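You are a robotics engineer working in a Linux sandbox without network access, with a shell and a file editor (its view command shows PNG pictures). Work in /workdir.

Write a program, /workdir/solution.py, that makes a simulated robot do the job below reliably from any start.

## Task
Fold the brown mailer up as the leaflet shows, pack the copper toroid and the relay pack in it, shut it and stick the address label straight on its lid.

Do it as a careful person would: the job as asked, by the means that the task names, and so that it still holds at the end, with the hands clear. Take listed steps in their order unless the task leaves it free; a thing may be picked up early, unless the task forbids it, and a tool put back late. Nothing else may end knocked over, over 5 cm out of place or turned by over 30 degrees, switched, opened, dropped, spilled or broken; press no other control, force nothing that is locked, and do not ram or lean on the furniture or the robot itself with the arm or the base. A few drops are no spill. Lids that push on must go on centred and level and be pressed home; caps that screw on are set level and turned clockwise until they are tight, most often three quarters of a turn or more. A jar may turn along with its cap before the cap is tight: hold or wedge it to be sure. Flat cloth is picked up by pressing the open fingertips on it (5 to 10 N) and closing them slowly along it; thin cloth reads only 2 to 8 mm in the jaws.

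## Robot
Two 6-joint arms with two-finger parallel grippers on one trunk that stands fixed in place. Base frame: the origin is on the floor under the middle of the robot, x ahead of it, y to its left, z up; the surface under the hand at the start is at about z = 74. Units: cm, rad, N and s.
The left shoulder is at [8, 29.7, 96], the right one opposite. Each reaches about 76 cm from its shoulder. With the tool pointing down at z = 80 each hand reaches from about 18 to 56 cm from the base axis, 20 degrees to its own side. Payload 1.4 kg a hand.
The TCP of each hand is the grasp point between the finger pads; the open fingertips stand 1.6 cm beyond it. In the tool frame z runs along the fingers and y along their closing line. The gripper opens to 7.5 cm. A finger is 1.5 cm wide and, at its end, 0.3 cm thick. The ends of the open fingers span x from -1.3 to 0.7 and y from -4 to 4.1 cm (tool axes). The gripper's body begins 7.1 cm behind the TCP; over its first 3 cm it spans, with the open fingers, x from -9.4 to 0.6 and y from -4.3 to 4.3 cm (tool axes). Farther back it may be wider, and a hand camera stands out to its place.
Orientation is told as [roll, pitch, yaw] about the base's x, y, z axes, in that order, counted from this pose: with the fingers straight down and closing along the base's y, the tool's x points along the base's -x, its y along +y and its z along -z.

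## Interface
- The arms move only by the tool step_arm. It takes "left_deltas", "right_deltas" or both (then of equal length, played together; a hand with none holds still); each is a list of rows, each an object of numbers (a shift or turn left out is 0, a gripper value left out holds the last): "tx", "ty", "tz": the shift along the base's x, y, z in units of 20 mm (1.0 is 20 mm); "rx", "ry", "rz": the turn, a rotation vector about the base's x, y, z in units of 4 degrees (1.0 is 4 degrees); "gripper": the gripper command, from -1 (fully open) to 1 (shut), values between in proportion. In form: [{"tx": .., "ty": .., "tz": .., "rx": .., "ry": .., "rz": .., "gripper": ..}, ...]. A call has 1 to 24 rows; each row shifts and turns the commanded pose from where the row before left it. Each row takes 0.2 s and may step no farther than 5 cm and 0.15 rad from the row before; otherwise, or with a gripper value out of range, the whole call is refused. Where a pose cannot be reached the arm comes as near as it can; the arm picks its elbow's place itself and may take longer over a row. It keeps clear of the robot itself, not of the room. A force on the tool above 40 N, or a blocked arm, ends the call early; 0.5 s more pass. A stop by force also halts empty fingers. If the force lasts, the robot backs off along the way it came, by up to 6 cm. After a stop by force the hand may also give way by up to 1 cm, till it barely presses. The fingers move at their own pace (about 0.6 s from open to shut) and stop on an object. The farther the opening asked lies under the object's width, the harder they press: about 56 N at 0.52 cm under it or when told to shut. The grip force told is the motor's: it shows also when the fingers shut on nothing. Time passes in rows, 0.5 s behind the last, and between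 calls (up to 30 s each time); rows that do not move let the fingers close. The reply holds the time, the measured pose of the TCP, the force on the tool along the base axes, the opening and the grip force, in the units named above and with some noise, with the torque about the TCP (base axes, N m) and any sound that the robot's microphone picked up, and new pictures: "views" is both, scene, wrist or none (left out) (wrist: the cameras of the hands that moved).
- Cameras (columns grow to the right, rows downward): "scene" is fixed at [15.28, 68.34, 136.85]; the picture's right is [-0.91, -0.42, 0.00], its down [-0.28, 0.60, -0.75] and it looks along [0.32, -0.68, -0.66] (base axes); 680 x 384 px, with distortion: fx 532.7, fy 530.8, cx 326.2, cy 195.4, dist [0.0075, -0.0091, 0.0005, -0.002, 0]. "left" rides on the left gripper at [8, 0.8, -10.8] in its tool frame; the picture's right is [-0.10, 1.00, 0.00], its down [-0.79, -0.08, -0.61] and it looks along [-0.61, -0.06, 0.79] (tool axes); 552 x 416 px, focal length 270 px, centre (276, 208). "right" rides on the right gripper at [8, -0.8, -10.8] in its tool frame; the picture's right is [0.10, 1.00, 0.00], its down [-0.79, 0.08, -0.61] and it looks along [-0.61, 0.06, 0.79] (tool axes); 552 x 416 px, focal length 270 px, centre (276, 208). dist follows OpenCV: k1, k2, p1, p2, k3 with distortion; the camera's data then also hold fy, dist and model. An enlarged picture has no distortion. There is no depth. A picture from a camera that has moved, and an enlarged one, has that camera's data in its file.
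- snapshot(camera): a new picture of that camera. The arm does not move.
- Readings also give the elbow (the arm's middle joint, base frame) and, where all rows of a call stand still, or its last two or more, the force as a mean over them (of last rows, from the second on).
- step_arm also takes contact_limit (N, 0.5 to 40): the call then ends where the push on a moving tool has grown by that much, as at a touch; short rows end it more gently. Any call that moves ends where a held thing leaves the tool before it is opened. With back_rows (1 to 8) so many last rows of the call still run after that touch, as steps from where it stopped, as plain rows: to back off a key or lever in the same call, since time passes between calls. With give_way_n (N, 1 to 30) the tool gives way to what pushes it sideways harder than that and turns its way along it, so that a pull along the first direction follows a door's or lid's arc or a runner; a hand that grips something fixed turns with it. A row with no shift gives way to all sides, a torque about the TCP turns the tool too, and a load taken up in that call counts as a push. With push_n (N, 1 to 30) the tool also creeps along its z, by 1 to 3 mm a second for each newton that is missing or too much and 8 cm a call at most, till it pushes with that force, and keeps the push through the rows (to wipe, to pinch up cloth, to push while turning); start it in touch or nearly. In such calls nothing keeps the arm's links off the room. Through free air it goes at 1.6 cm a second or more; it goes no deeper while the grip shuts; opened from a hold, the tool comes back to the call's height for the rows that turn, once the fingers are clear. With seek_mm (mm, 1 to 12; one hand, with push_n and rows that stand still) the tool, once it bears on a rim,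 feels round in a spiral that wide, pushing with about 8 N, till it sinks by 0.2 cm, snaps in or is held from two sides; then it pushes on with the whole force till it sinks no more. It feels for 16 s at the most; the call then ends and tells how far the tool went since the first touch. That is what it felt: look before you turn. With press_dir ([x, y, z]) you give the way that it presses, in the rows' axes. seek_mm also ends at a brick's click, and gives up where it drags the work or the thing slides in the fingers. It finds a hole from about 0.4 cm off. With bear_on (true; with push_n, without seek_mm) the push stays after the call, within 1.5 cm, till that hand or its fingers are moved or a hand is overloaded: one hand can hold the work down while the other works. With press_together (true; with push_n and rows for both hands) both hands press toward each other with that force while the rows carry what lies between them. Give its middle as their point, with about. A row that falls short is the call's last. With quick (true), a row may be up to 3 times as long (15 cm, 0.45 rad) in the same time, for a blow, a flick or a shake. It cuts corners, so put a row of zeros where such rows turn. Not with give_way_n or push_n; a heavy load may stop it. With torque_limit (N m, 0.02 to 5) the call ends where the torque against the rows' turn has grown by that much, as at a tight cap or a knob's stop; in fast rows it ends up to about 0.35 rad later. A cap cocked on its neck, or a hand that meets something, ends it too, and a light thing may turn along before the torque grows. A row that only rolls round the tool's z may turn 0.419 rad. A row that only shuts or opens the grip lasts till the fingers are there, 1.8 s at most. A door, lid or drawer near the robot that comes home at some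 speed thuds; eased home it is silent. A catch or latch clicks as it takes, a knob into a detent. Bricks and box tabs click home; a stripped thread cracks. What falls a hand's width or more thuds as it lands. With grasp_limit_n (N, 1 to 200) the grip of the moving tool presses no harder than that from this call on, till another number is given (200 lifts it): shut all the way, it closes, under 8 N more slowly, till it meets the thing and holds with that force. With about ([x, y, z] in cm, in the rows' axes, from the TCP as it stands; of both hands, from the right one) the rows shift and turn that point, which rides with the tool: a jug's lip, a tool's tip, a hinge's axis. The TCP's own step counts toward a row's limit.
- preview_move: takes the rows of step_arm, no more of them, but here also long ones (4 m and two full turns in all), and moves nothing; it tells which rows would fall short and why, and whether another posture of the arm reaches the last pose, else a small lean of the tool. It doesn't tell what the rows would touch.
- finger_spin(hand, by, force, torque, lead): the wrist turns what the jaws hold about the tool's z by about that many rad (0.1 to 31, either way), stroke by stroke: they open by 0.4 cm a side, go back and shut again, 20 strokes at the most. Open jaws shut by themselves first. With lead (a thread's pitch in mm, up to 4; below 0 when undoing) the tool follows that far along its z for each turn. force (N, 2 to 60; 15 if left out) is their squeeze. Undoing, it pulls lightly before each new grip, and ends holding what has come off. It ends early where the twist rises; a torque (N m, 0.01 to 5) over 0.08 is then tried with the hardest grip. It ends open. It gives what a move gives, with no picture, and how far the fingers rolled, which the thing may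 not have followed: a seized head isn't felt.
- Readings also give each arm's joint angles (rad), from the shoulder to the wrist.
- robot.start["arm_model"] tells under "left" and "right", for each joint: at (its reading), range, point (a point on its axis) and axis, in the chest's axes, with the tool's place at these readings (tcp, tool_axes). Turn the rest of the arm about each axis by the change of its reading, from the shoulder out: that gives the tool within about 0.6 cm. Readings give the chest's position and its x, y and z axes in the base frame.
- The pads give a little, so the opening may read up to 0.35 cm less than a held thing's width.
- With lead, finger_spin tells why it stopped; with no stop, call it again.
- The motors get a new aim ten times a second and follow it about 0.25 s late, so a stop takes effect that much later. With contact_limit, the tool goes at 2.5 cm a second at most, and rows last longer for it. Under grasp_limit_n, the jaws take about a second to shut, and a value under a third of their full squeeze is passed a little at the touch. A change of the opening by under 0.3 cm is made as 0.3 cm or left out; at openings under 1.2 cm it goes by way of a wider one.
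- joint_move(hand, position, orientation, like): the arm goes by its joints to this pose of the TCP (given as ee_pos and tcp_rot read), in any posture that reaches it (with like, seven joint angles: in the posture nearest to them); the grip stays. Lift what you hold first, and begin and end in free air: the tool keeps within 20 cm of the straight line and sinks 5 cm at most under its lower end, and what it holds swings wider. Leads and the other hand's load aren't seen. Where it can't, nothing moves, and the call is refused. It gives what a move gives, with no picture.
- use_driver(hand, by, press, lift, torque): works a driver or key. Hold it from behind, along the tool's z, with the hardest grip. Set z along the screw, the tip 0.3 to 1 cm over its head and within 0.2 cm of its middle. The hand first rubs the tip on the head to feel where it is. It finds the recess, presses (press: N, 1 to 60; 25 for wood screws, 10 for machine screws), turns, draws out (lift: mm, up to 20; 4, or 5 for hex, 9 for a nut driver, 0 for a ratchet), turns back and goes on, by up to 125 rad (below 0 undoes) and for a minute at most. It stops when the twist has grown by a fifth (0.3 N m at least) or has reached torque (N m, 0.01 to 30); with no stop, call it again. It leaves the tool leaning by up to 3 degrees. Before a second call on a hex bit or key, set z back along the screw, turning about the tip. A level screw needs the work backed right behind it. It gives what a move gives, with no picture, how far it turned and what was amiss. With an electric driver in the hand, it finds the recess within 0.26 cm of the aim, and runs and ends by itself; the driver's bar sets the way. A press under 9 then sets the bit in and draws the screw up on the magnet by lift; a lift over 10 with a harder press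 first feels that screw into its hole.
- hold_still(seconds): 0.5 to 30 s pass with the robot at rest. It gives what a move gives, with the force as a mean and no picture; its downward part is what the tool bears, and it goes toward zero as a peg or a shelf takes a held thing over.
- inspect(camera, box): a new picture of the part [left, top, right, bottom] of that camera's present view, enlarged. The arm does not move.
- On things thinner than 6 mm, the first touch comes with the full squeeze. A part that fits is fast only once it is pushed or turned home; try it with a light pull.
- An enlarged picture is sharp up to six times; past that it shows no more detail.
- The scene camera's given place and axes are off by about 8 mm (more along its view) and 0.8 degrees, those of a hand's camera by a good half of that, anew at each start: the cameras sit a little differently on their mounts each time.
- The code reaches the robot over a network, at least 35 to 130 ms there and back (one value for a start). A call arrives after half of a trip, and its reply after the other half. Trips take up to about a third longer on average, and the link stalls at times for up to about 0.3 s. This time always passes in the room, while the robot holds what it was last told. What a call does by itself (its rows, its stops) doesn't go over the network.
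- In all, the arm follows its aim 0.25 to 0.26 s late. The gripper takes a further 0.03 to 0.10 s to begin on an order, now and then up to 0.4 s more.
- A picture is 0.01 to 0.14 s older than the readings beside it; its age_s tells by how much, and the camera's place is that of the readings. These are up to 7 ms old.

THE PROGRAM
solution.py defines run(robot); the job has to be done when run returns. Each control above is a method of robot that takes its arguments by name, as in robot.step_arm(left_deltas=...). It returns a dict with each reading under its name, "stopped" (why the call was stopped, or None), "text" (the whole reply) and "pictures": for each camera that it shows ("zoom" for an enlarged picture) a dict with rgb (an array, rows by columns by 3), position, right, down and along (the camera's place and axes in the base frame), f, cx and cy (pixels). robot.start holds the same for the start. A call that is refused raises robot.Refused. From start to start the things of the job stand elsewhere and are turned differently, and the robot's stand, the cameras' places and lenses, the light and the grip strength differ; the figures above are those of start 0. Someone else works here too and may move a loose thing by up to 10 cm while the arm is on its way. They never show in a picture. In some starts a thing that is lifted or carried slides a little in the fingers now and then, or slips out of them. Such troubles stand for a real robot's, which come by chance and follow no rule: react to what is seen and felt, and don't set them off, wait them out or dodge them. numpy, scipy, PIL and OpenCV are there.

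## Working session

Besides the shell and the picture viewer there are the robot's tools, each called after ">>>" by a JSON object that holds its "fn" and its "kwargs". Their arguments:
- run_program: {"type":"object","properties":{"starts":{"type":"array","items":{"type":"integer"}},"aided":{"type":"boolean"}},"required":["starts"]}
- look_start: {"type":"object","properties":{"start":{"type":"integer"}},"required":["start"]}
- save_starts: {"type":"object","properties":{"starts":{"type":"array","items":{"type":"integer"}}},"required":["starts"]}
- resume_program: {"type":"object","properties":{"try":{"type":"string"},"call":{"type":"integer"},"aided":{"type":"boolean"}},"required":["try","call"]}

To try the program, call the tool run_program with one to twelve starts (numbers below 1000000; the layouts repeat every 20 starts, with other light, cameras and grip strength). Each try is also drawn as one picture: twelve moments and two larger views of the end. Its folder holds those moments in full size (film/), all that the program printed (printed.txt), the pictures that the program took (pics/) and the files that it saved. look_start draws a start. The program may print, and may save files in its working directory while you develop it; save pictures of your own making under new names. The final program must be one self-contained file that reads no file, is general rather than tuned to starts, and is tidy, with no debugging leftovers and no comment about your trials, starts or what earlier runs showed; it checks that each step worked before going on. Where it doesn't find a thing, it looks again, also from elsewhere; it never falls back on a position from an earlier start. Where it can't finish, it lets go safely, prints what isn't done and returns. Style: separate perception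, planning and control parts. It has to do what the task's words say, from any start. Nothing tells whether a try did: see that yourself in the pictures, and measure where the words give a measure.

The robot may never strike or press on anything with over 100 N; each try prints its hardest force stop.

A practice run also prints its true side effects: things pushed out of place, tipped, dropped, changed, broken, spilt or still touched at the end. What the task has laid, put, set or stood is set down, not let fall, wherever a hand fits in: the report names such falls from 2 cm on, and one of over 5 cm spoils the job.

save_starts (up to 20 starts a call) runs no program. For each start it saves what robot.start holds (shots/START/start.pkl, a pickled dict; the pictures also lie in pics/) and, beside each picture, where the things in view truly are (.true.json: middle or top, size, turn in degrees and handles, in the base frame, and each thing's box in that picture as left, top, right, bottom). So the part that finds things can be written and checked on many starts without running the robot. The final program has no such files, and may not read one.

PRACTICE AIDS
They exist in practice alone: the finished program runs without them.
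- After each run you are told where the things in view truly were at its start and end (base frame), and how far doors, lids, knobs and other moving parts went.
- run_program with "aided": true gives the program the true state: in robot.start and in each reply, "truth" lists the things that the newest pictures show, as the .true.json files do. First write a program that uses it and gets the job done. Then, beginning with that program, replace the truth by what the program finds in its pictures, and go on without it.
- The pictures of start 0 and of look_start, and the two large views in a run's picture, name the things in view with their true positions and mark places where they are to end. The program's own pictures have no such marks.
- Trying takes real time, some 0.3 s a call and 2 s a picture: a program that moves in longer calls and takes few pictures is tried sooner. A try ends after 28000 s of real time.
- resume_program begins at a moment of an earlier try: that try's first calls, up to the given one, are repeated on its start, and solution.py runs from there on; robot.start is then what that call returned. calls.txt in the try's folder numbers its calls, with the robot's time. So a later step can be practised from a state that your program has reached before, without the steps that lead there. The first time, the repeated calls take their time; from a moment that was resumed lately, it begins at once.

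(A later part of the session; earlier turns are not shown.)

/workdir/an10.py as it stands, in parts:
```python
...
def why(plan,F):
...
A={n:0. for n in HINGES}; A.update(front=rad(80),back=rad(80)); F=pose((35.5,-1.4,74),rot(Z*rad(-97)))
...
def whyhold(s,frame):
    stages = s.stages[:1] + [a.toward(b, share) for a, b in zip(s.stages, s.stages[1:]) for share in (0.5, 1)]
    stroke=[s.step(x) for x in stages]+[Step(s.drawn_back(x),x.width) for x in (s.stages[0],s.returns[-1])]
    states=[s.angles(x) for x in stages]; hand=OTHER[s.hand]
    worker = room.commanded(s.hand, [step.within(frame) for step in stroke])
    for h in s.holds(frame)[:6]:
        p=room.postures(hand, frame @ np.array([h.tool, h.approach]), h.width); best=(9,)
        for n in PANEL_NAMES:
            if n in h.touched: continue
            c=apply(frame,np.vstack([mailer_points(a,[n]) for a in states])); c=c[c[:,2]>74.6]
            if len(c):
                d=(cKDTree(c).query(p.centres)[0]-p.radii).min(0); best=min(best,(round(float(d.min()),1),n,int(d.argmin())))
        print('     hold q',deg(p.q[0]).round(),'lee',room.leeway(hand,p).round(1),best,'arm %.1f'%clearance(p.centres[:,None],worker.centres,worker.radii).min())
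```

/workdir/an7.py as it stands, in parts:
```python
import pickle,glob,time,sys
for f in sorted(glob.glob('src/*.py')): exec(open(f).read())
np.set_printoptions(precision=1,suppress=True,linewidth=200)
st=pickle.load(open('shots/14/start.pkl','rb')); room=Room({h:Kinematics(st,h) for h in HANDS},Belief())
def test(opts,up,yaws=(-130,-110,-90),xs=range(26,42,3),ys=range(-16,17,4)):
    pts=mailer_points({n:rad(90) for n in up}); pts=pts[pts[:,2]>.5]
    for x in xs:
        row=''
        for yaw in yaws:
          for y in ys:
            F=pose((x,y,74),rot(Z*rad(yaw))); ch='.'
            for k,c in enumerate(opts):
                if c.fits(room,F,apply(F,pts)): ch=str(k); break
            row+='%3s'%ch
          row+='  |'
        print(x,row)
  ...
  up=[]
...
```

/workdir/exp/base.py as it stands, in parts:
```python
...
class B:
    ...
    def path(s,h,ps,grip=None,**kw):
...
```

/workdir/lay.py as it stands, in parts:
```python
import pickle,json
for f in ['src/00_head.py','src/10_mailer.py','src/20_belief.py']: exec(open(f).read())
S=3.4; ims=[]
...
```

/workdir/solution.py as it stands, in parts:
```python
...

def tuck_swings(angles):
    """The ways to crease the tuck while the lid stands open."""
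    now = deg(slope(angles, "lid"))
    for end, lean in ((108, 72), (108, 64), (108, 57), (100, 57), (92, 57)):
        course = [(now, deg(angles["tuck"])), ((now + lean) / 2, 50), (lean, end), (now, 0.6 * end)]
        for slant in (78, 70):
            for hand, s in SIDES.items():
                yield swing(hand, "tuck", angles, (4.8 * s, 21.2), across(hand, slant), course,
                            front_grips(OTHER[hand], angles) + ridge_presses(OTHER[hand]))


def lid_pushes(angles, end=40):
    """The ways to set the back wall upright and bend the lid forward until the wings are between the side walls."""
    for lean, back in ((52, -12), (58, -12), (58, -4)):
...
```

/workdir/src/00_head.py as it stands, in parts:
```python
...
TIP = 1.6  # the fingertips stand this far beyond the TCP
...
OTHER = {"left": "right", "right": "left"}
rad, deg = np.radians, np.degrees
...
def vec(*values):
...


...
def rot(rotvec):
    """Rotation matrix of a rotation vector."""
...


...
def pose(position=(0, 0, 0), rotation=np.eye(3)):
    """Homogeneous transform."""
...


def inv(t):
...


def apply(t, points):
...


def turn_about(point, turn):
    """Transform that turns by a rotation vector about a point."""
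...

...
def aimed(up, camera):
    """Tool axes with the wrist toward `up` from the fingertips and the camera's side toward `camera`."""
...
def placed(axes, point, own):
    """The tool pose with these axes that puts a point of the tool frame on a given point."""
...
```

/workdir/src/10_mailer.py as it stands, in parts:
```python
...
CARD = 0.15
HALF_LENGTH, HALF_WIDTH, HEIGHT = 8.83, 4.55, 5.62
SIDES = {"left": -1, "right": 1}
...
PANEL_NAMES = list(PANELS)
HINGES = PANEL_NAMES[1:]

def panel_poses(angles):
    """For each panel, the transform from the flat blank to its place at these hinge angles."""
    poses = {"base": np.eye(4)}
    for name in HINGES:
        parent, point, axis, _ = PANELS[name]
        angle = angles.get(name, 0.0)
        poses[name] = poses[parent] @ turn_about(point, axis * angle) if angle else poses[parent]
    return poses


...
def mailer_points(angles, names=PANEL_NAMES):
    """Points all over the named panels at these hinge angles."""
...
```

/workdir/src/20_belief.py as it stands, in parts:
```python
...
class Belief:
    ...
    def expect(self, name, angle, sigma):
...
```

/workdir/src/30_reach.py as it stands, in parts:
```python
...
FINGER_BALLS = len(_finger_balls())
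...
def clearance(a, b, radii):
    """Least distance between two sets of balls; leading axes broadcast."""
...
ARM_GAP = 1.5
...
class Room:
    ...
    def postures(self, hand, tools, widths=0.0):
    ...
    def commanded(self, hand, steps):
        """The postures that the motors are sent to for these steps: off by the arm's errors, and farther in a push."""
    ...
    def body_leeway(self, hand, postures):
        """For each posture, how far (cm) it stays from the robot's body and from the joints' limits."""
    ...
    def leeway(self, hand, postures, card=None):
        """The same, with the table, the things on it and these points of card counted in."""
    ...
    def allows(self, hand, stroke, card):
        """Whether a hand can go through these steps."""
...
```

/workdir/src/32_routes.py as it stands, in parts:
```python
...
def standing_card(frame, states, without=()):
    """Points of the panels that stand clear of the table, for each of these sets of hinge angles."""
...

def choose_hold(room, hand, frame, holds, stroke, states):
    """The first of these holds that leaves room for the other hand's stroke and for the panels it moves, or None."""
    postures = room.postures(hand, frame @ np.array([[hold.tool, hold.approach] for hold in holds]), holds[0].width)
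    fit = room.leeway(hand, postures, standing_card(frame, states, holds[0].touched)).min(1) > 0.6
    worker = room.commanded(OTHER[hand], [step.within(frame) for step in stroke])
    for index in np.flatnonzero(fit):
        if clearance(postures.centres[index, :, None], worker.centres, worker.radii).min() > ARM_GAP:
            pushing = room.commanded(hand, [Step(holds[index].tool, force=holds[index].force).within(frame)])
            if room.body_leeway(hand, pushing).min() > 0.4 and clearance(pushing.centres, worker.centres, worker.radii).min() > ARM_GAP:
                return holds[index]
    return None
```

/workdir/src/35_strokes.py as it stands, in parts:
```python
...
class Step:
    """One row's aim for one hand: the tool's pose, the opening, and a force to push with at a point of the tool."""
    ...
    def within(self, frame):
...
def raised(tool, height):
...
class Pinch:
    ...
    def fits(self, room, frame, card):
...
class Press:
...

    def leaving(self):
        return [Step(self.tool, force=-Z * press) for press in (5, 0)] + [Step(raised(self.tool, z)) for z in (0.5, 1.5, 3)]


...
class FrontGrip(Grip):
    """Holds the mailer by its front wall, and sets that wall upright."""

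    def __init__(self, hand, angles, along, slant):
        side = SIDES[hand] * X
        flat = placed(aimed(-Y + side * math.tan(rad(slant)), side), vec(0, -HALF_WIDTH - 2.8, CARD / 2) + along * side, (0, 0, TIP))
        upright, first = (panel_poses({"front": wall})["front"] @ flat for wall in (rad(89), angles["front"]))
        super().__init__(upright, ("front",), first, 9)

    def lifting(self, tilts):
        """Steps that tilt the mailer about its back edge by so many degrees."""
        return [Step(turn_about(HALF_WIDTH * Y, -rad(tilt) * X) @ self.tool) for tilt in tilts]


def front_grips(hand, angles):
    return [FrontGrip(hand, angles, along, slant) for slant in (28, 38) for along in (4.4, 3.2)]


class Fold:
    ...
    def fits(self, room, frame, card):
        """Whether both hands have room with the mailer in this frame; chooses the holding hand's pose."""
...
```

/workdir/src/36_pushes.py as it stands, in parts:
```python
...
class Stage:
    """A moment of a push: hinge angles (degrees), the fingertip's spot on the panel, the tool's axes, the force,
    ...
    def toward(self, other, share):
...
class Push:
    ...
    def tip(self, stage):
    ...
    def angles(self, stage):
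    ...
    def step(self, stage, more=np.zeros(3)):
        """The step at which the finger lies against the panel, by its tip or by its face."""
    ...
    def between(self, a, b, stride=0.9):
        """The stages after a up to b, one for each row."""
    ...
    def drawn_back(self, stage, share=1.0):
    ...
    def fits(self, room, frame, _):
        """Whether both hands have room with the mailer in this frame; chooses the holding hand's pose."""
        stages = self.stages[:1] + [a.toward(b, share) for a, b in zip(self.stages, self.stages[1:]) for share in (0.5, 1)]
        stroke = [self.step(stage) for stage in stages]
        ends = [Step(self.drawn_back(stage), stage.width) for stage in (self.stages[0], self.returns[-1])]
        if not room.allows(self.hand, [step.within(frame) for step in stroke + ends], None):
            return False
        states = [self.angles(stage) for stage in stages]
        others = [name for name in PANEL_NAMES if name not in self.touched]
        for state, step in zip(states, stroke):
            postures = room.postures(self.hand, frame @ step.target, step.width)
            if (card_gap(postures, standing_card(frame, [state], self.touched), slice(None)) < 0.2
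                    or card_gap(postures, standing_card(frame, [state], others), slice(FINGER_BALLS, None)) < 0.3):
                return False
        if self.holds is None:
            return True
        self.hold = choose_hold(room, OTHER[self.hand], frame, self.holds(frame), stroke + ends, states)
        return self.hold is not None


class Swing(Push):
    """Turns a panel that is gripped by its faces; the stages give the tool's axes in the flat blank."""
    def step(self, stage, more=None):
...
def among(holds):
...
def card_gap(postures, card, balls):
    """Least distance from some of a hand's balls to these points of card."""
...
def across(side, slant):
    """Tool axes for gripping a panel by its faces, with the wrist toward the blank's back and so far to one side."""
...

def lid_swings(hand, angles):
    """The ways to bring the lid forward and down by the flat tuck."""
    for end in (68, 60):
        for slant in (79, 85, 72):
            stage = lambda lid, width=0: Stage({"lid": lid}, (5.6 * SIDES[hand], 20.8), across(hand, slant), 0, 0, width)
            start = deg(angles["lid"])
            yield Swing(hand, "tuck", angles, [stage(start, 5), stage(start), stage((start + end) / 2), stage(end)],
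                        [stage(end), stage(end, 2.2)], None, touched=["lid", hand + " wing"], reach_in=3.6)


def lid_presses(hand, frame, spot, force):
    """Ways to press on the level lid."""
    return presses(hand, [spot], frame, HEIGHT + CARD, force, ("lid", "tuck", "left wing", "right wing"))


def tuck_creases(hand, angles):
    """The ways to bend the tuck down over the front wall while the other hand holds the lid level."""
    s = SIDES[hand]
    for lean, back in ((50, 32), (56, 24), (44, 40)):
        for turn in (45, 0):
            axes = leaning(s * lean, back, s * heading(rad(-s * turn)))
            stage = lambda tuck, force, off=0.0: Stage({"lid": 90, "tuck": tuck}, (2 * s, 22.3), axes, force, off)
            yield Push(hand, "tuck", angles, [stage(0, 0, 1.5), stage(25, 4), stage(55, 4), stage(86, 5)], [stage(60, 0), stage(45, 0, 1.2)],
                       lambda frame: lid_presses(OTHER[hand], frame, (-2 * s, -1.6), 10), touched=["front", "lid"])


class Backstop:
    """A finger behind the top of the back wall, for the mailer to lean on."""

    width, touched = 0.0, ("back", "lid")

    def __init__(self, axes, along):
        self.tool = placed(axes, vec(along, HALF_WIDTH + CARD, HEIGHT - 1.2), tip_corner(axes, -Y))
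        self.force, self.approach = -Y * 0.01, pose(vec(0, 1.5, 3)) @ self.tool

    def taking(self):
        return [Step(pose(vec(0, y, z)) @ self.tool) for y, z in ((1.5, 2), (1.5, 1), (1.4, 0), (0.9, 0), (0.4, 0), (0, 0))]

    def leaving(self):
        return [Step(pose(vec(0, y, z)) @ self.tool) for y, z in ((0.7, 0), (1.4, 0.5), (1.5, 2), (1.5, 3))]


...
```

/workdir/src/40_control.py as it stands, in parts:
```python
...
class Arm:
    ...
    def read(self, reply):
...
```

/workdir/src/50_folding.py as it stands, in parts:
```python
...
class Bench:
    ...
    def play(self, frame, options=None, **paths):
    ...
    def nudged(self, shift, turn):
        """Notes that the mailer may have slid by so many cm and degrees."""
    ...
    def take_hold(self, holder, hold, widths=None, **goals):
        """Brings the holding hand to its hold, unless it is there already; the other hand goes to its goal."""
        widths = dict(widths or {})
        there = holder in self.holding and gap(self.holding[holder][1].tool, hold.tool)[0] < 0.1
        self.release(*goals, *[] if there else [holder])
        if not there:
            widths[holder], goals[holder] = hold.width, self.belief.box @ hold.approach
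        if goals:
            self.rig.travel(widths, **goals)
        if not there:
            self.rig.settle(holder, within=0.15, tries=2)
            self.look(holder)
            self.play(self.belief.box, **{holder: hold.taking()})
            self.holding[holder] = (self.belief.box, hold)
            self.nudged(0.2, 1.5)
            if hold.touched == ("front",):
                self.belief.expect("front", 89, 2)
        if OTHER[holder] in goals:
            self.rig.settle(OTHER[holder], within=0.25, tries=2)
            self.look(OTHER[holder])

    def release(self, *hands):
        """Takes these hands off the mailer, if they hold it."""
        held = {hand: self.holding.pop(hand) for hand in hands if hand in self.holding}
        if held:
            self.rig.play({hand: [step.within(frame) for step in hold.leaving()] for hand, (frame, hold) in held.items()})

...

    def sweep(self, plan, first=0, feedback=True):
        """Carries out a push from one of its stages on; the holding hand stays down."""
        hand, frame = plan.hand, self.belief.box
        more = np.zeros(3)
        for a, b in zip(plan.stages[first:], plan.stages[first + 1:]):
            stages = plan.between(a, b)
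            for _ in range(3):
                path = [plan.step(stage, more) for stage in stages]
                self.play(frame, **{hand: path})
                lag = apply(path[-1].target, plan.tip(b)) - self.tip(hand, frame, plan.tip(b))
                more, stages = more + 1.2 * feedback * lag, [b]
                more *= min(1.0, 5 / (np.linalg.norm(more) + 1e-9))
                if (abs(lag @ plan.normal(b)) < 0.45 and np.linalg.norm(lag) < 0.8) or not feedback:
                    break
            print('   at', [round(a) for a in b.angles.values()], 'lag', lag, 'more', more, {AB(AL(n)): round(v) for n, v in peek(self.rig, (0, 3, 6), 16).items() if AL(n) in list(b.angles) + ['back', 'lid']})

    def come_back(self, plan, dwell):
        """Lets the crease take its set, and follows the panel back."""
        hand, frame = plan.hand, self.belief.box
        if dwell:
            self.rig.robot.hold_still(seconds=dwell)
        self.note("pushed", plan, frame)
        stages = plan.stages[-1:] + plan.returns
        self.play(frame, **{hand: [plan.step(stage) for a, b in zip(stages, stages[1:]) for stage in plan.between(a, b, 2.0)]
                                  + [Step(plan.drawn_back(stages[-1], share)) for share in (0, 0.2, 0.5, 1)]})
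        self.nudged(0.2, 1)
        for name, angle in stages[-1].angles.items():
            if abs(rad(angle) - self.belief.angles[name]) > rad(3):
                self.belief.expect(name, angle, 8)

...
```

```bash
cd /workdir && cat > an21.py <<'E'
from an10 import *
for n in HINGES: A[n]=rad(89.5)
A.update(lid=0,tuck=0)
h='right'; s=1
for x,y,yaw in ((38,0,-90),(38,0,-120),(42,0,-150),(42,0,-180),(38,0,-60),(38,0,0),(42,0,-30)):
    F=pose((x,y,74),rot(Z*rad(yaw))); print(x,y,yaw)
    for flip in (1,-1):
      for slant in (60,90,110):
        axes=aimed(Y*math.cos(rad(slant))+s*X*math.sin(rad(slant)),-flip*(Y*math.sin(rad(slant))-s*X*math.cos(rad(slant))))
        st_=lambda t,l=0,w=0: Stage({'tuck':t,'lid':l},(6.0*s,21.2),axes,0,0,w)
        p=Swing(h,'tuck',A,[],[],None)
        T=[F@p.step(st_(t,t/15)).target for t in np.linspace(0,106,3)]
        P=room.postures(h,T); print('  ',flip,slant,*deg(P.q).round().astype(int),room.leeway(h,P))
E
python3 an21.py
```

```text
38 0 -90
   1 60 [ 16  22 105  28  33 -60] [ 24  11 155 -55  51 -73] [  26   73  145 -142   55 -102] [  6.3   4.  -10.8]
   1 90 [  9  36 129 -75   9   1] [ 11  38 143 -91  11 -56] [  11   56  141 -106   11 -113] [ 1.4 -0.7 -3.7]
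   1 110 [   8   68  108 -154   22   67] [   8   73   89 -198   14   70] [  9  56  93  83  12 105] [-13.1 -22.    0.9]
   -1 60 [  9  31 111  23  31 108] [ 11  28 144 -56  40 100] [  12   62  139 -128   41   83] [ 2.   3.6 -8. ]
   -1 90 [   9   56  124  -90    9 -180] [  9  55 122 -87   9 124] [  9  50 124 -84   9  67] [-12.3  -1.2   0.7]
   -1 110 [  13   84   97 -150   24 -124] [  11   94   52 -173   12 -120] [ 11  66  62  97  11 -67] [-12.3 -17.   -1.8]
38 0 -120
   1 60 [ 22   0 139 -12  58 -21] [ 49   8 162 -63 104 -55] [  54   74  148 -144  112 -114] [  7.2   2.5 -11.3]
   1 90 [ 16  25 159 -94  46   1] [  28   37  166 -114   58  -56] [  30   64  160 -134   60 -113] [-1.1 -5.1 -9.2]
   1 110 [  15   59  150 -146   48   19] [  16   58  152 -142   31  -39] [  17   43  159  -96   29 -125] [-11.6 -10.8  -1.7]
   -1 60 [ 16   9 153 -33  53 154] [ 30  25 167 -86  85 119] [  33   70  157 -148   91   70] [ -7.3  -0.2 -12. ]
   -1 90 [  16   56  152 -119   46 -180] [  14   53  152 -114   44  124] [  14   47  154 -111   44   67] [-12.3  -5.3  -4.6]
   -1 110 [  20   79  133 -147   53 -163] [  11   68  130 -134   26  145] [ 11  34 142 -67  23  51] [-11.9  -9.2   4.2]
42 0 -150
   1 60 [ 37  -4 144 -20  96   4] [ 62  18 140 -40 144 -36] [  65   71  126 -130  151 -130] [ 6.1  6.7 -8.4]
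   1 90 [ 38  23 165 -98  98   0] [  53   36  160 -106  113  -56] [  56   58  153 -121  116 -113] [-2.1 -3.6 -6.6]
   1 110 [  39   60  157 -147   98   -3] [  41   57  159 -137   84  -56] [  42   49  161 -113   83 -112] [-11.9  -9.7  -4.9]
   -1 60 [  38    6  161  -47   97 -175] [ 55  23 158 -67 138 139] [  57   66  147 -141  144   55] [-11.5  -4.2 -10.7]
   -1 90 [  39   59  158 -127   99 -180] [  35   56  159 -125   95  124] [  36   49  161 -120   96   67] [-12.3  -7.5  -6.5]
   -1 110 [  38   79  138 -147   98  178] [  23   68  147 -137   67  127] [ 23  35 158 -94  65  65] [-12.   -9.7  -1.3]
42 0 -180
   1 60 [ 57   3 132   1 136  38] [ 67  44  86  59 164  39] [  68   97   48 -173  167  132] [  3.3   2.9 -17. ]
   1 90 [ 65  27 152 -89 155   0] [ 69  40 137 -87 159 -56] [  70   56  130  -96  160 -113] [-0.2  0.2 -4.8]
   1 110 [  66   61  139 -152  149  -37] [  66   54  144 -125  138  -70] [  67   44  147  -90  138 -103] [-12.8  -7.4  -1.9]
   -1 60 [  65   13  143  -12  141 -133] [  70   38  109   50  163 -132] [  70   78   87 -201  166  -57] [ -3.1  -2.8 -22.7]
   -1 90 [  65   54  146 -110  155 -180] [  64   52  149 -111  154  124] [  64   46  151 -107  154   67] [-12.3  -4.7  -3.7]
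   -1 110 [  60   80  125 -151  145  149] [  53   69  148 -140  126  114] [ 53  34 160 -95 124  74] [-12.6 -10.5  -1.5]
38 0 -60
   1 60 [  19   65   30  104   32 -112] [  14   24  121    4   19 -118] [  13   76  116 -146   16  -66] [ -3.3   0.1 -11.7]
   1 90 [  13   91   14  165   17 -180] [ 11  77  49 144  19 124] [ 10  84  50 136  20  67] [-15.5 -11.2  -9.5]
   1 110 [  13  104   14 -157   26  132] [  13  100   14 -185   36  107] [ 12  97  14 147  37  79] [-13.7 -19.4 -11.8]
   -1 60 [ 14  76  28 103  34  60] [11 44 98 17 17 53] [  10   75   96 -134   14  122] [-3.7  3.1 -9.2]
   -1 90 [ 13 100  14 156  17   1] [ 14  99  14 157  16 -56] [  14   97   14  159   16 -113] [-13.6 -13.9 -14.2]
   -1 110 [  16  113   14 -160   24  -54] [  18  104   14 -186   31  -77] [ 18  93  14 149  32 -99] [-14.4 -19.6 -12.2]
38 0 0
   1 60 [  34   80   14  142   61 -161] [ 23  86  14 146  44 138] [  21  105   14 -192   42   58] [-10.7 -11.7 -20.8]
   1 90 [  32   91   14  166   58 -180] [ 27  93  14 163  63 124] [ 26  99  14 158  64  67] [-15.5 -15.  -13.9]
   1 110 [  31   98   14 -179   60  169] [  31   97   14 -190   76  120] [ 31  95  14 153  78  70] [-18.2 -20.3 -13. ]
   -1 60 [ 32  87  14 136  63  18] [ 26  90  14 141  41 -40] [  25  101   14 -186   38 -124] [ -9.5 -10.6 -19.7]
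   -1 90 [ 32  98  14 159  58   1] [ 33  97  14 159  57 -56] [  32   95   14  161   58 -113] [-14.1 -14.3 -14.6]
   -1 110 [  33  105   14 -185   59  -12] [  37  101   14 -193   70  -62] [  37   93   14  155   71 -109] [-19.5 -20.9 -13.5]
42 0 -30
   1 60 [  24   79   14  133   46 -145] [ 15  84  14 131  25 158] [  13  108   14 -181   22   41] [ -9.1  -8.7 -18.5]
   1 90 [  20   91   14  166   40 -180] [ 16  93  14 163  44 124] [ 16  99  14 157  44  67] [-15.5 -15.  -13.8]
   1 110 [  20   99   14 -173   44  158] [  20   98   14 -188   58  115] [ 19  96  14 152  60  73] [-17.1 -20.1 -12.8]
   -1 60 [ 21  86  14 128  48  32] [ 16  88  14 125  24 -19] [  15  104   14 -173   20 -142] [ -8.1  -7.4 -17. ]
   -1 90 [ 20  98  14 158  40   1] [ 21  97  14 159  39 -56] [  21   96   14  161   39 -113] [-14.  -14.2 -14.5]
   -1 110 [  22  106   14 -179   42  -23] [  25  101   14 -191   52  -66] [  26   93   14  154   53 -106] [-18.3 -20.5 -13.2]
```

```bash
cd /workdir && cat > an21.py <<'E'
from an10 import *
for n in HINGES: A[n]=rad(89.5)
A.update(lid=0,tuck=0)
h='right'; s=1
for x,y in ((37,0),(40,0),(44,0),(38,-4),(38,4)):
  for yaw in (-82,-90,-98):
    F=pose((x,y,74),rot(Z*rad(yaw))); out=[]
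    for tilt in (0,15,22,30):
      ok=[]
      for slant in range(40,91,5):
        axes=across(h,slant)
        st_=lambda t,l=0,w=0: Stage({'tuck':t,'lid':l},(5.8*s,21.2),axes,0,0,w)
        p=Swing(h,'tuck',A,[],[],None)
        T=[F@turn_about(HALF_WIDTH*Y,-rad(tilt*t/105)*X)@p.step(st_(t,0)).target for t in np.linspace(0,105,12)]
        P=room.postures(h,T); m=room.leeway(h,P).min()
        if m>0.4: ok.append(slant)
      hold=[round(float(room.leeway('left',room.postures('left',F@g.lifting([tilt])[0].target)).min()),1) for g in front_grips('left',A)[::2]]
      out.append('t%d:%s h%s'%(tilt,ok and (ok[0],ok[-1]),hold))
    print(x,y,yaw,' '.join(out))
E
python3 an21.py
```

```text
37 0 -82 t0:[] h[8.8, 6.3] t15:[] h[10.9, 8.4] t22:(75, 85) h[9.4, 9.2] t30:(40, 85) h[6.7, 8.3]
37 0 -90 t0:[] h[8.8, 6.3] t15:[] h[10.1, 8.4] t22:[] h[7.7, 9.1] t30:(40, 85) h[4.7, 6.7]
37 0 -98 t0:[] h[8.8, 6.3] t15:[] h[8.6, 8.4] t22:[] h[6.0, 7.4] t30:(40, 45) h[2.8, 4.2]
40 0 -82 t0:[] h[8.8, 6.3] t15:(85, 85) h[10.7, 8.4] t22:(60, 85) h[8.4, 9.2] t30:(40, 85) h[5.5, 8.0]
40 0 -90 t0:[] h[8.8, 6.3] t15:[] h[9.1, 8.4] t22:(85, 85) h[6.5, 8.5] t30:(40, 90) h[3.3, 5.3]
40 0 -98 t0:[] h[8.8, 6.3] t15:[] h[7.5, 8.4] t22:[] h[4.7, 6.1] t30:(40, 80) h[1.1, 2.7]
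44 0 -82 t0:[] h[8.8, 6.3] t15:(75, 85) h[8.5, 8.4] t22:(40, 85) h[6.0, 8.3] t30:(40, 85) h[2.4, 5.3]
44 0 -90 t0:[] h[8.8, 6.3] t15:(85, 90) h[7.1, 8.4] t22:(40, 90) h[4.2, 6.2] t30:(40, 90) h[-0.7, 2.4]
44 0 -98 t0:[] h[8.8, 6.3] t15:[] h[5.6, 7.0] t22:(85, 90) h[2.0, 3.8] t30:(40, 90) h[-6.6, -1.6]
38 -4 -82 t0:[] h[8.8, 6.3] t15:[] h[10.8, 8.4] t22:(70, 80) h[8.9, 9.2] t30:(40, 80) h[6.4, 8.4]
38 -4 -90 t0:[] h[8.8, 6.3] t15:[] h[9.7, 8.4] t22:[] h[7.4, 9.2] t30:(40, 85) h[4.3, 6.8]
38 -4 -98 t0:[] h[8.8, 6.3] t15:[] h[8.3, 8.4] t22:[] h[5.5, 7.4] t30:(40, 40) h[1.8, 4.0]
38 4 -82 t0:[] h[8.8, 6.3] t15:(90, 90) h[10.9, 8.4] t22:(70, 90) h[8.7, 9.1] t30:(40, 90) h[6.0, 8.0]
38 4 -90 t0:[] h[8.8, 6.3] t15:[] h[9.6, 8.4] t22:[] h[7.1, 8.6] t30:(40, 90) h[4.1, 5.6]
38 4 -98 t0:[] h[8.8, 6.3] t15:[] h[8.1, 8.4] t22:[] h[5.5, 6.4] t30:(40, 60) h[2.3, 3.3]
```

```bash
cd /workdir && python3 - <<'E'
import re
def sub(f,a,b,n=1):
    s=open(f).read(); assert a in s,(f,a); open(f,'w').write(s.replace(a,b) if n==0 else s.replace(a,b,n))
sub('src/10_mailer.py','''def panel_poses(angles):
    """For each panel, the transform from the flat blank to its place at these hinge angles."""
    poses = {"base": np.eye(4)}''','''def tilted(angle):
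    """The mailer's pose when it is tilted about its back edge."""
    return turn_about(HALF_WIDTH * Y, -angle * X)


def panel_poses(angles):
    """For each panel, the transform from the flat blank to its place at these hinge angles and this tilt."""
    poses = {"base": tilted(angles.get("tilt", 0.0))}''')
sub('src/35_strokes.py','return [Step(turn_about(HALF_WIDTH * Y, -rad(tilt) * X) @ self.tool) for tilt in tilts]','return [Step(tilted(rad(tilt)) @ self.tool) for tilt in tilts]')
sub('src/32_routes.py','''    postures = room.postures(hand, frame @ np.array([[hold.tool, hold.approach] for hold in holds]), holds[0].width)
    fit = room.leeway(hand, postures, standing_card(frame, states, holds[0].touched)).min(1) > 0.6
''','''    postures = room.postures(hand, frame @ np.array([[hold.tool, hold.approach] for hold in holds]), holds[0].width)
    level = [{**state, "tilt": 0.0} for state in states]
    fit = room.leeway(hand, postures, standing_card(frame, level, holds[0].touched)).min(1) > 0.6
    tilt = max(state.get("tilt", 0.0) for state in states)
    if tilt:
        fit &= room.leeway(hand, room.postures(hand, frame @ tilted(tilt) @ np.array([hold.tool for hold in holds]))) > 0.8
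''')
s=open('src/36_pushes.py').read()
a=s.index('def lid_swings'); b=s.index('def lid_presses'); c=s.index('def tuck_creases'); d=s.index('class Backstop')
s=s[:a]+'''def tuck_swings(angles):
    """The ways to crease the tuck, while the other hand tilts the mailer back to bring the turn within the wrist's range."""
    for tilt in (26, 30, 34):
        for slant in (60, 50, 72):
            for hand, s in SIDES.items():
                stage = lambda tuck, share, width=0: Stage({"tilt": tilt * share, "tuck": tuck}, (5.7 * s, 21.1), across(hand, slant), 0, 0, width)
                start = deg(angles["tuck"])
                yield Swing(hand, "tuck", angles, [stage(start, 0, 5), stage(start, 0), stage(max(start, 45), 0.7), stage(109, 1)],
                            [stage(75, 0.5), stage(60, 0), stage(60, 0, 2)], among(front_grips(OTHER[hand], angles)),
                            touched=["lid", hand + " wing"], reach_in=3.6)


'''+s[b:c]+s[d:]
open('src/36_pushes.py','w').write(s)
sub('src/50_folding.py','''    def sweep(self, plan''','''    def act(self, plan, stages, more=np.zeros(3), then=()):
        """Takes the working hand through these stages of a push, and the holding hand along if it has to tilt the mailer."""
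        paths = {plan.hand: [step.within(self.belief.box) for step in [plan.step(stage, more) for stage in stages] + list(then)]}
        if "tilt" in stages[0].angles:
            frame, grip = self.holding[OTHER[plan.hand]]
            paths[OTHER[plan.hand]] = [step.within(frame) for step in grip.lifting([stage.angles["tilt"] for stage in stages])]
        self.rig.play(paths)

    def sweep(self, plan''')
sub('src/50_folding.py','''                path = [plan.step(stage, more) for stage in stages]
                self.play(frame, **{hand: path})
                lag = apply(path[-1].target, plan.tip(b)) - self.tip(hand, frame, plan.tip(b))''','''                self.act(plan, stages, more)
                lag = apply(plan.step(b).target, plan.tip(b)) - self.tip(hand, frame, plan.tip(b))''')
sub('src/50_folding.py','''        self.play(frame, **{hand: [plan.step(stage) for a, b in zip(stages, stages[1:]) for stage in plan.between(a, b, 2.0)]
                                  + [Step(plan.drawn_back(stages[-1], share)) for share in (0, 0.2, 0.5, 1)]})
        self.nudged(0.2, 1)
        for name, angle in stages[-1].angles.items():
            if abs(''','''        self.act(plan, [stage for a, b in zip(stages, stages[1:]) for stage in plan.between(a, b, 2.0)])
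        self.play(frame, **{hand: [Step(plan.drawn_back(stages[-1], share)) for share in (0, 0.2, 0.5, 1)]})
        self.nudged(0.2, 1)
        for name, angle in stages[-1].angles.items():
            if name in HINGES and abs(''')
sub('src/35_strokes.py','''    def leaving(self):
        return [Step(self.tool, self.width)] * 3 + [Step(self.tool @ pose(-Z * self.reach_in * k)) for k in (0.2, 0.6, 1)]''','''    def loosening(self):
        return [Step(self.tool, 0, self.force * 0.3)] + [Step(self.tool, self.width)] * 2

    def leaving(self):
        return [Step(self.tool @ pose(-Z * self.reach_in * k)) for k in (0.2, 0.6, 1)]''')
sub('src/35_strokes.py','''    def leaving(self):
        return [Step(self.tool, force=-Z * press) for press in (5, 0)] + [Step(raised(self.tool, z)) for z in (0.5, 1.5, 3)]''','''    def loosening(self):
        return []

    def leaving(self):
        return [Step(self.tool, force=-Z * press) for press in (5, 0)] + [Step(raised(self.tool, z)) for z in (0.5, 1.5, 3)]''')
sub('src/36_pushes.py','''    def leaving(self):
        return [Step(pose(vec(0, y, z))''','''    def loosening(self):
        return []

    def leaving(self):
        return [Step(pose(vec(0, y, z))''')
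sub('src/50_folding.py','''        if held:
            self.rig.play({hand: [step.within(frame) for step in hold.leaving()] for hand, (frame, hold) in held.items()})''','''        for part in (lambda hold: hold.loosening(), lambda hold: hold.leaving()):
            paths = {hand: [step.within(frame) for step in part(hold)] for hand, (frame, hold) in held.items() if part(hold)}
            if paths:
                self.rig.play(paths)''')
E
cat > an21.py <<'E'
from an10 import *
for n in HINGES: A[n]=rad(89.5)
A.update(lid=0,tuck=0)
for x,y,yaw in ((38.4,-2.7,-96),(37,0,-90),(40,2,-84)):
    F=pose((x,y,74),rot(Z*rad(yaw))); B=dict(A); print(x,y,yaw)
    for p in list(tuck_swings(B))[:12]: why(p,F)
E
python3 an21.py
```

```text
38.4 -2.7 -96
left margin 0.0 lee 0.0 cmd 0.0 [6.9, 6.9, 6.9, 6.9, 6.9, 6.1, 2.0] ('left outer', 52) fits False
right margin -12.0 lee -2.4 cmd -2.4 [6.9, 6.9, 6.9, 6.9, 6.9, 6.1, 2.0] ('right outer', 55) fits False
left margin -1.0 lee -0.2 cmd -0.2 [6.8, 6.8, 6.8, 6.8, 6.8, 6.0, 1.3] ('left outer', 52) fits False
right margin -12.0 lee -2.5 cmd -2.5 [6.8, 6.8, 6.8, 6.8, 6.8, 6.0, 1.3] ('right outer', 55) fits False
left margin 3.0 lee 0.7 cmd 0.7 [7.1, 7.1, 7.1, 7.1, 7.1, 6.3, 3.3] ('left outer', 48) fits False
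right margin -9.0 lee -1.8 cmd -1.8 [7.1, 7.1, 7.1, 7.1, 7.1, 6.3, 3.3] ('right outer', 51) fits False
left margin 7.0 lee 1.3 cmd 1.3 [6.9, 6.9, 6.9, 6.9, 6.9, 6.1, 2.0] ('left outer', 52) fits False
right margin -5.0 lee -1.0 cmd -1.0 [6.9, 6.9, 6.9, 6.9, 6.9, 6.1, 2.0] ('right outer', 55) fits False
left margin 6.0 lee 1.2 cmd 1.2 [6.8, 6.8, 6.8, 6.8, 6.8, 6.0, 1.3] ('left outer', 52) fits False
right margin -5.0 lee -0.9 cmd -0.9 [6.8, 6.8, 6.8, 6.8, 6.8, 6.0, 1.3] ('right outer', 55) fits False
left margin 9.0 lee 1.8 cmd 1.8 [7.1, 7.1, 7.1, 7.1, 7.1, 6.3, 3.3] ('left outer', 48) fits False
right margin -3.0 lee -0.7 cmd -0.7 [7.1, 7.1, 7.1, 7.1, 7.1, 6.3, 3.3] ('right outer', 51) fits False
37 0 -90
left margin -9.0 lee -1.7 cmd -1.7 [6.9, 6.9, 6.9, 6.9, 6.9, 6.1, 2.0] ('left outer', 52) fits False
right margin -9.0 lee -1.7 cmd -1.7 [6.9, 6.9, 6.9, 6.9, 6.9, 6.1, 2.0] ('right outer', 55) fits False
left margin -10.0 lee -1.9 cmd -1.9 [6.8, 6.8, 6.8, 6.8, 6.8, 6.0, 1.3] ('left outer', 52) fits False
right margin -10.0 lee -1.9 cmd -1.9 [6.8, 6.8, 6.8, 6.8, 6.8, 6.0, 1.3] ('right outer', 55) fits False
left margin -6.0 lee -1.1 cmd -1.1 [7.1, 7.1, 7.1, 7.1, 7.1, 6.3, 3.3] ('left outer', 48) fits False
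right margin -6.0 lee -1.1 cmd -1.1 [7.1, 7.1, 7.1, 7.1, 7.1, 6.3, 3.3] ('right outer', 51) fits False
left margin -2.0 lee -0.4 cmd -0.4 [6.9, 6.9, 6.9, 6.9, 6.9, 6.1, 2.0] ('left outer', 52) fits False
right margin -2.0 lee -0.4 cmd -0.4 [6.9, 6.9, 6.9, 6.9, 6.9, 6.1, 2.0] ('right outer', 55) fits False
left margin -2.0 lee -0.4 cmd -0.4 [6.8, 6.8, 6.8, 6.8, 6.8, 6.0, 1.3] ('left outer', 52) fits False
right margin -2.0 lee -0.4 cmd -0.4 [6.8, 6.8, 6.8, 6.8, 6.8, 6.0, 1.3] ('right outer', 55) fits False
left margin -0.0 lee -0.0 cmd -0.0 [7.1, 7.1, 7.1, 7.1, 7.1, 6.3, 3.3] ('left outer', 48) fits False
right margin -0.0 lee -0.0 cmd -0.0 [7.1, 7.1, 7.1, 7.1, 7.1, 6.3, 3.3] ('right outer', 51) fits False
40 2 -84
left margin -8.0 lee -1.6 cmd -1.6 [6.9, 6.9, 6.9, 6.9, 6.9, 6.1, 2.0] ('left outer', 52) fits False
right margin 3.0 lee 0.5 cmd 0.5 [6.9, 6.9, 6.9, 6.9, 6.9, 6.1, 2.0] ('right outer', 55) fits False
left margin -8.0 lee -1.7 cmd -1.7 [6.8, 6.8, 6.8, 6.8, 6.8, 6.0, 1.3] ('left outer', 52) fits False
right margin 1.0 lee 0.2 cmd 0.2 [6.8, 6.8, 6.8, 6.8, 6.8, 6.0, 1.3] ('right outer', 55) fits False
left margin -5.0 lee -1.1 cmd -1.1 [7.1, 7.1, 7.1, 7.1, 7.1, 6.3, 3.3] ('left outer', 48) fits False
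right margin 6.0 lee 1.2 cmd 1.2 [7.1, 7.1, 7.1, 7.1, 7.1, 6.3, 3.3] ('right outer', 51) fits False
left margin -1.0 lee -0.3 cmd -0.3 [6.9, 6.9, 6.9, 6.9, 6.9, 6.1, 2.0] ('left outer', 52) fits False
right margin 9.0 lee 1.9 cmd 1.9 [6.9, 6.9, 6.9, 6.9, 6.9, 6.1, 2.0] ('right outer', 55) fits False
left margin -1.0 lee -0.2 cmd -0.2 [6.8, 6.8, 6.8, 6.8, 6.8, 6.0, 1.3] ('left outer', 52) fits False
right margin 8.0 lee 1.6 cmd 1.6 [6.8, 6.8, 6.8, 6.8, 6.8, 6.0, 1.3] ('right outer', 55) fits False
left margin 0.0 lee 0.0 cmd 0.0 [7.1, 7.1, 7.1, 7.1, 7.1, 6.3, 3.3] ('left outer', 48) fits False
right margin 12.0 lee 2.4 cmd 2.4 [7.1, 7.1, 7.1, 7.1, 7.1, 6.3, 3.3] ('right outer', 51) fits False
```

```bash
cd /workdir && cat > an21.py <<'E'
from an10 import *
for n in HINGES: A[n]=rad(89.5)
A.update(lid=0,tuck=0)
for x,y,yaw in ((38.4,-2.7,-96),):
    F=pose((x,y,74),rot(Z*rad(yaw))); B=dict(A); print(x,y,yaw)
    for p in list(tuck_swings(B))[6:7]:
        why(p,F); whyhold(p,F)
        s=p; stages = s.stages[:1] + [a.toward(b, share) for a, b in zip(s.stages, s.stages[1:]) for share in (0.5, 1)]
        for g in stages:
            P=room.postures(p.hand,F@p.step(g).target,g.width); print(g.angles, deg(P.q).round(), card_gap(P,standing_card(F,[p.angles(g)],p.touched),slice(None)))
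E
python3 an21.py
```

```text
38.4 -2.7 -96
left margin 7.0 lee 1.3 cmd 1.3 [6.9, 6.9, 6.9, 6.9, 6.9, 6.1, 2.0] ('left outer', 52) fits False
     hold q [ 35.  24. 126.  10.  70. -45.] lee [8.8 9.8] (-0.0, 'base', 0) arm 6.3
     hold q [ 37.  25. 124.  10.  70. -44.] lee [ 8.8 10.1] (-0.2, 'base', 3) arm 5.3
     hold q [ 31.  22. 134.  -2.  61. -47.] lee [6.3 8.2] (-0.8, 'right outer', 22) arm 7.8
     hold q [ 33.  23. 132.  -2.  62. -45.] lee [6.3 8.4] (-0.3, 'right inner', 22) arm 6.7
{'tilt': 0, 'tuck': np.float64(0.0)} [ 20.  30.  94.  35.  33. -64.] 10.742892495454987
{'tilt': 0.0, 'tuck': np.float64(0.0)} [ 20.  30.  94.  35.  33. -64.] 10.61624669214337
{'tilt': 0, 'tuck': np.float64(0.0)} [ 20.  30.  94.  35.  33. -64.] 10.525829134949236
{'tilt': 10.5, 'tuck': np.float64(22.5)} [ 20.  27. 100.  21.  35. -66.] 10.345413709428485
{'tilt': 21.0, 'tuck': np.float64(45.0)} [ 20.  27. 107.   5.  38. -69.] 9.919810345588797
{'tilt': 25.5, 'tuck': 77.0} [ 22.  27. 129. -38.  43. -76.] 7.471137891824787
{'tilt': 30.0, 'tuck': 109} [ 23.  44. 135. -81.  47. -85.] 1.970421559246847
```

```bash
cd /workdir && python3 - <<'E'
s=open('an10.py').read()
s=s.replace("states=[s.angles(x) for x in stages]; hand=OTHER[s.hand]","states=[{**s.angles(x),'tilt':0} for x in stages]; hand=OTHER[s.hand]")
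open('an10.py','w').write(s)
E
cat >> an21.py <<'E'
        for g in p.holds(F): print(deg(room.postures('right',F@tilted(rad(30))@g.tool).q).round(), room.leeway('right',room.postures('right',F@tilted(rad(30))@g.tool)))
        for g in stages:
            P=room.postures(p.hand,F@p.step(g).target,g.width); print(card_gap(P,standing_card(F,[p.angles(g)],[n for n in PANEL_NAMES if n not in p.touched]),slice(FINGER_BALLS,None)))
        print(p.fits(room,F,None), room.allows(p.hand,[Step(p.drawn_back(g),g.width).within(F) for g in (p.stages[0],p.returns[-1])],None))
E
python3 an21.py
```

```text
38.4 -2.7 -96
left margin 7.0 lee 1.3 cmd 1.3 [6.9, 6.9, 6.9, 6.9, 6.9, 6.1, 2.0] ('left outer', 52) fits False
     hold q [ 35.  24. 126.  10.  70. -45.] lee [8.8 9.8] (0.0, 'right wing', 22) arm 6.3
     hold q [ 37.  25. 124.  10.  70. -44.] lee [ 8.8 10.1] (-0.0, 'tuck', 20) arm 5.3
     hold q [ 31.  22. 134.  -2.  61. -47.] lee [6.3 8.2] (-0.0, 'tuck', 18) arm 7.8
     hold q [ 33.  23. 132.  -2.  62. -45.] lee [6.3 8.4] (0.0, 'tuck', 18) arm 6.7
{'tilt': 0, 'tuck': np.float64(0.0)} [ 20.  30.  94.  35.  33. -64.] 10.742892495454987
{'tilt': 0.0, 'tuck': np.float64(0.0)} [ 20.  30.  94.  35.  33. -64.] 10.61624669214337
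{'tilt': 0, 'tuck': np.float64(0.0)} [ 20.  30.  94.  35.  33. -64.] 10.525829134949236
{'tilt': 10.5, 'tuck': np.float64(22.5)} [ 20.  27. 100.  21.  35. -66.] 10.345413709428485
{'tilt': 21.0, 'tuck': np.float64(45.0)} [ 20.  27. 107.   5.  38. -69.] 9.919810345588797
{'tilt': 25.5, 'tuck': 77.0} [ 22.  27. 129. -38.  43. -76.] 7.471137891824787
{'tilt': 30.0, 'tuck': 109} [ 23.  44. 135. -81.  47. -85.] 1.970421559246847
[ 25.  44.  84.  61.  52. -55.] 5.44433661251763
[ 26.  45.  82.  61.  51. -54.] 5.488876458792481
[ 21.  40.  94.  51.  44. -55.] 7.493097929614455
[ 23.  41.  93.  50.  44. -52.] 7.69268755669234
6.900134288658028
6.900134288658028
6.900134288658028
6.900134288658024
6.900134288658022
6.094229975159583
5.242114149502069
False True
```

```bash
cd /workdir && cat > an21.py <<'E'
from an10 import *
for n in HINGES: A[n]=rad(89.5)
A.update(lid=0,tuck=0)
F=pose((38.4,-2.7,74),rot(Z*rad(-96))); hand='right'; side=X
for wall in (89,84,80):
  for slant,along,z in ((0,5.5,2.8),(28,4.4,2.8),(38,4.4,2.8),(45,4,3),(52,3.5,3.4),(60,3,3.8),(66,2.5,4.2)):
    flat = placed(aimed(-Y + side * math.tan(rad(slant)), side), vec(0, -HALF_WIDTH - z, CARD / 2) + along * side, (0, 0, TIP))
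    T=F@panel_poses({'front':rad(wall)})['front']@flat
    out=[]
    for w,states in ((0,[dict(A,tuck=rad(t),lid=rad(t/20)) for t in range(0,111,15)]),(3.5,[A,dict(A,tuck=rad(60),lid=rad(2))])):
        P=room.postures(hand,T,w)
        for names in (['tuck'],['right wing'],['right outer','right top','right inner']):
            c=apply(F,np.vstack([mailer_points(a,names) for a in states])); out.append((cKDTree(c).query(P.centres)[0]-P.radii).min())
    print(wall,slant,along,np.array(out),room.leeway(hand,P).round(1),room.leeway(hand,room.postures(hand,F@tilted(rad(30))@inv(F)@T)).round(1))
E
python3 an21.py
```

```text
89 0 5.5 [-0.7  1.9  2.1  0.7  1.9  2. ] 9.6 0.1
89 28 4.4 [-0.5  0.1  1.5  0.7  0.3  1.5] 8.8 5.4
89 38 4.4 [-0.6  0.1  0.7  0.5  0.1  0.7] 6.3 7.5
89 45 4 [-0.2  0.3  0.6  0.4  0.4  0.6] 4.6 7.2
89 52 3.5 [0.1 0.7 0.6 0.4 0.6 0.6] 3.1 6.1
89 60 3 [0.5 1.2 0.7 0.9 0.7 0.7] 1.3 4.9
89 66 2.5 [0.9 1.3 0.5 1.2 0.6 0.5] 0.0 4.1
84 0 5.5 [0.5 2.4 2.1 1.6 2.5 2.1] 10.7 1.6
84 28 4.4 [0.6 0.9 1.5 1.8 1.2 1.6] 8.8 6.9
84 38 4.4 [0.6 1.1 0.7 1.7 1.2 0.8] 6.3 8.8
84 45 4 [0.8 1.1 0.6 1.7 1.3 0.7] 4.6 7.7
84 52 3.5 [1.3 1.3 0.6 1.8 1.5 0.7] 3.1 6.6
84 60 3 [1.6 1.7 0.7 2.1 1.6 0.8] 1.3 5.4
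84 66 2.5 [2.  1.9 0.5 2.4 1.6 0.7] 0.0 4.4
80 0 5.5 [1.3 3.  2.2 2.7 3.1 2.1] 10.1 2.7
80 28 4.4 [1.5 1.7 1.6 2.8 2.  1.7] 8.0 8.0
80 38 4.4 [1.6 1.9 0.9 2.8 2.1 0.9] 6.2 9.2
80 45 4 [1.8 1.9 0.7 2.8 2.1 0.8] 4.5 8.1
80 52 3.5 [2.1 2.  0.8 2.9 2.2 0.8] 3.0 6.9
80 60 3 [2.6 2.3 0.8 3.1 2.3 0.8] 1.2 5.7
80 66 2.5 [2.8 2.4 0.6 3.4 2.2 0.9] 0.0 4.5
```

```bash
cd /workdir && cat > sub.py <<'E'
def sub(f,a,b,n=1):
    s=open(f).read(); assert a in s,(f,a); open(f,'w').write(s.replace(a,b) if n==0 else s.replace(a,b,n))
def between(f,a,b,new):
    s=open(f).read(); i=s.index(a); j=s.index(b,i) if b else len(s); open(f,'w').write(s[:i]+new+s[j:])
E
python3 - <<'E'
from sub import *
sub('src/35_strokes.py','''and sets that wall upright."""

    def __init__(self, hand, angles, along, slant):
        side = SIDES[hand] * X''','''and sets that wall to an angle."""

    def __init__(self, hand, angles, along, slant, wall):
        side, self.wall = SIDES[hand] * X, wall''')
sub('src/35_strokes.py','''        upright, first = (panel_poses({"front": wall})["front"] @ flat for wall in (rad(89), angles["front"]))''','''        upright, first = (panel_poses({"front": angle})["front"] @ flat for angle in (rad(wall), angles["front"]))''')
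sub('src/35_strokes.py','''def front_grips(hand, angles):
    return [FrontGrip(hand, angles, along, slant) for''','''def front_grips(hand, angles, wall=89):
    return [FrontGrip(hand, angles, along, slant, wall) for''')
sub('src/50_folding.py','self.belief.expect("front", 89, 2)','self.belief.expect("front", hold.wall, 2)')
sub('src/36_pushes.py','''among(front_grips(OTHER[hand], angles)),
                            touched=["lid", hand''','''among(front_grips(OTHER[hand], angles, 81)),
                            touched=["lid", hand''')
sub('src/36_pushes.py','''Stage({"tilt": tilt * share, "tuck": tuck}, (5.7 * s, 21.1), across(hand, slant), 0, 0, width)''','''Stage({"tilt": tilt * share, "lid": 5 * share, "tuck": tuck}, (5.7 * s, 21.1),
                                                           across(hand, slant), 0, 0, width)''')
sub('src/36_pushes.py','''self.holds(frame), stroke + ends, states)''','''self.holds(frame), stroke + ends,
                                states + [self.angles(self.returns[-1])])''')
between('src/32_routes.py','def choose_hold',None,'''def choose_hold(room, hand, frame, holds, stroke, states):
    """The first of these holds that leaves room for the other hand's stroke and for the panels it moves, or None."""
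    tools, touched = np.array([hold.tool for hold in holds]), holds[0].touched
    level = [{**state, "tilt": 0.0} for state in states]
    postures = room.postures(hand, frame @ np.stack([tools, [hold.approach for hold in holds]], 1), holds[0].width)
    fit = room.leeway(hand, postures, standing_card(frame, [level[0], level[-1]], touched)).min(1) > 0.6
    fit &= room.leeway(hand, room.postures(hand, frame @ tools), standing_card(frame, level, touched)) > 0.6
    fit &= room.leeway(hand, room.postures(hand, frame @ tilted(max(state.get("tilt", 0) for state in states)) @ tools)) > 0.6
    worker = room.commanded(OTHER[hand], [step.within(frame) for step in stroke])
    for index in np.flatnonzero(fit):
        if clearance(postures.centres[index, :, None], worker.centres, worker.radii).min() > ARM_GAP:
            pushing = room.commanded(hand, [Step(holds[index].tool, force=holds[index].force).within(frame)])
            if room.body_leeway(hand, pushing).min() > 0.4 and clearance(pushing.centres, worker.centres, worker.radii).min() > ARM_GAP:
                return holds[index]
    return None
''')
sub('src/36_pushes.py','for tilt in (26, 30, 34):','for tilt in (30, 34, 38):')
E
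cat > an21.py <<'E'
from an10 import *
for n in HINGES: A[n]=rad(89.5)
A.update(lid=0,tuck=0)
for x,y,yaw in ((38.4,-2.7,-96),(37,0,-90),(40,2,-84)):
    F=pose((x,y,74),rot(Z*rad(yaw))); B=dict(A); print(x,y,yaw)
    for p in list(tuck_swings(B)):
        if p.fits(room,F,None): print(p.hand,p.stages[-1].angles,-p.stages[0].axes[:,2],apply(p.hold.tool,[0,0,TIP]))
E
python3 an21.py
```

```text
38.4 -2.7 -96
left {'tilt': 30, 'lid': 5, 'tuck': 109} [-1.   0.3  0. ] [ 4.4 -5.   2.8]
left {'tilt': 34, 'lid': 5, 'tuck': 109} [-0.9  0.5  0. ] [ 4.4 -5.   2.8]
left {'tilt': 34, 'lid': 5, 'tuck': 109} [-0.8  0.6  0. ] [ 4.4 -5.   2.8]
left {'tilt': 34, 'lid': 5, 'tuck': 109} [-1.   0.3  0. ] [ 4.4 -5.   2.8]
left {'tilt': 38, 'lid': 5, 'tuck': 109} [-0.9  0.5  0. ] [ 4.4 -5.   2.8]
left {'tilt': 38, 'lid': 5, 'tuck': 109} [-0.8  0.6  0. ] [ 4.4 -5.   2.8]
left {'tilt': 38, 'lid': 5, 'tuck': 109} [-1.   0.3  0. ] [ 4.4 -5.   2.8]
37 0 -90
left {'tilt': 38, 'lid': 5, 'tuck': 109} [-0.9  0.5  0. ] [ 4.4 -5.   2.8]
right {'tilt': 38, 'lid': 5, 'tuck': 109} [0.9 0.5 0. ] [-4.4 -5.   2.8]
left {'tilt': 38, 'lid': 5, 'tuck': 109} [-0.8  0.6  0. ] [ 4.4 -5.   2.8]
right {'tilt': 38, 'lid': 5, 'tuck': 109} [0.8 0.6 0. ] [-4.4 -5.   2.8]
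left {'tilt': 38, 'lid': 5, 'tuck': 109} [-1.   0.3  0. ] [ 4.4 -5.   2.8]
right {'tilt': 38, 'lid': 5, 'tuck': 109} [1.  0.3 0. ] [-4.4 -5.   2.8]
40 2 -84
right {'tilt': 30, 'lid': 5, 'tuck': 109} [1.  0.3 0. ] [-4.4 -5.   2.8]
right {'tilt': 34, 'lid': 5, 'tuck': 109} [0.9 0.5 0. ] [-4.4 -5.   2.8]
right {'tilt': 34, 'lid': 5, 'tuck': 109} [0.8 0.6 0. ] [-4.4 -5.   2.8]
right {'tilt': 34, 'lid': 5, 'tuck': 109} [1.  0.3 0. ] [-4.4 -5.   2.8]
left {'tilt': 38, 'lid': 5, 'tuck': 109} [-0.9  0.5  0. ] [ 4.4 -5.   2.8]
right {'tilt': 38, 'lid': 5, 'tuck': 109} [0.9 0.5 0. ] [-4.4 -5.   2.8]
left {'tilt': 38, 'lid': 5, 'tuck': 109} [-0.8  0.6  0. ] [ 4.4 -5.   2.8]
right {'tilt': 38, 'lid': 5, 'tuck': 109} [0.8 0.6 0. ] [-4.4 -5.   2.8]
left {'tilt': 38, 'lid': 5, 'tuck': 109} [-1.   0.3  0. ] [ 4.4 -5.   2.8]
right {'tilt': 38, 'lid': 5, 'tuck': 109} [1.  0.3 0. ] [-4.4 -5.   2.8]
```

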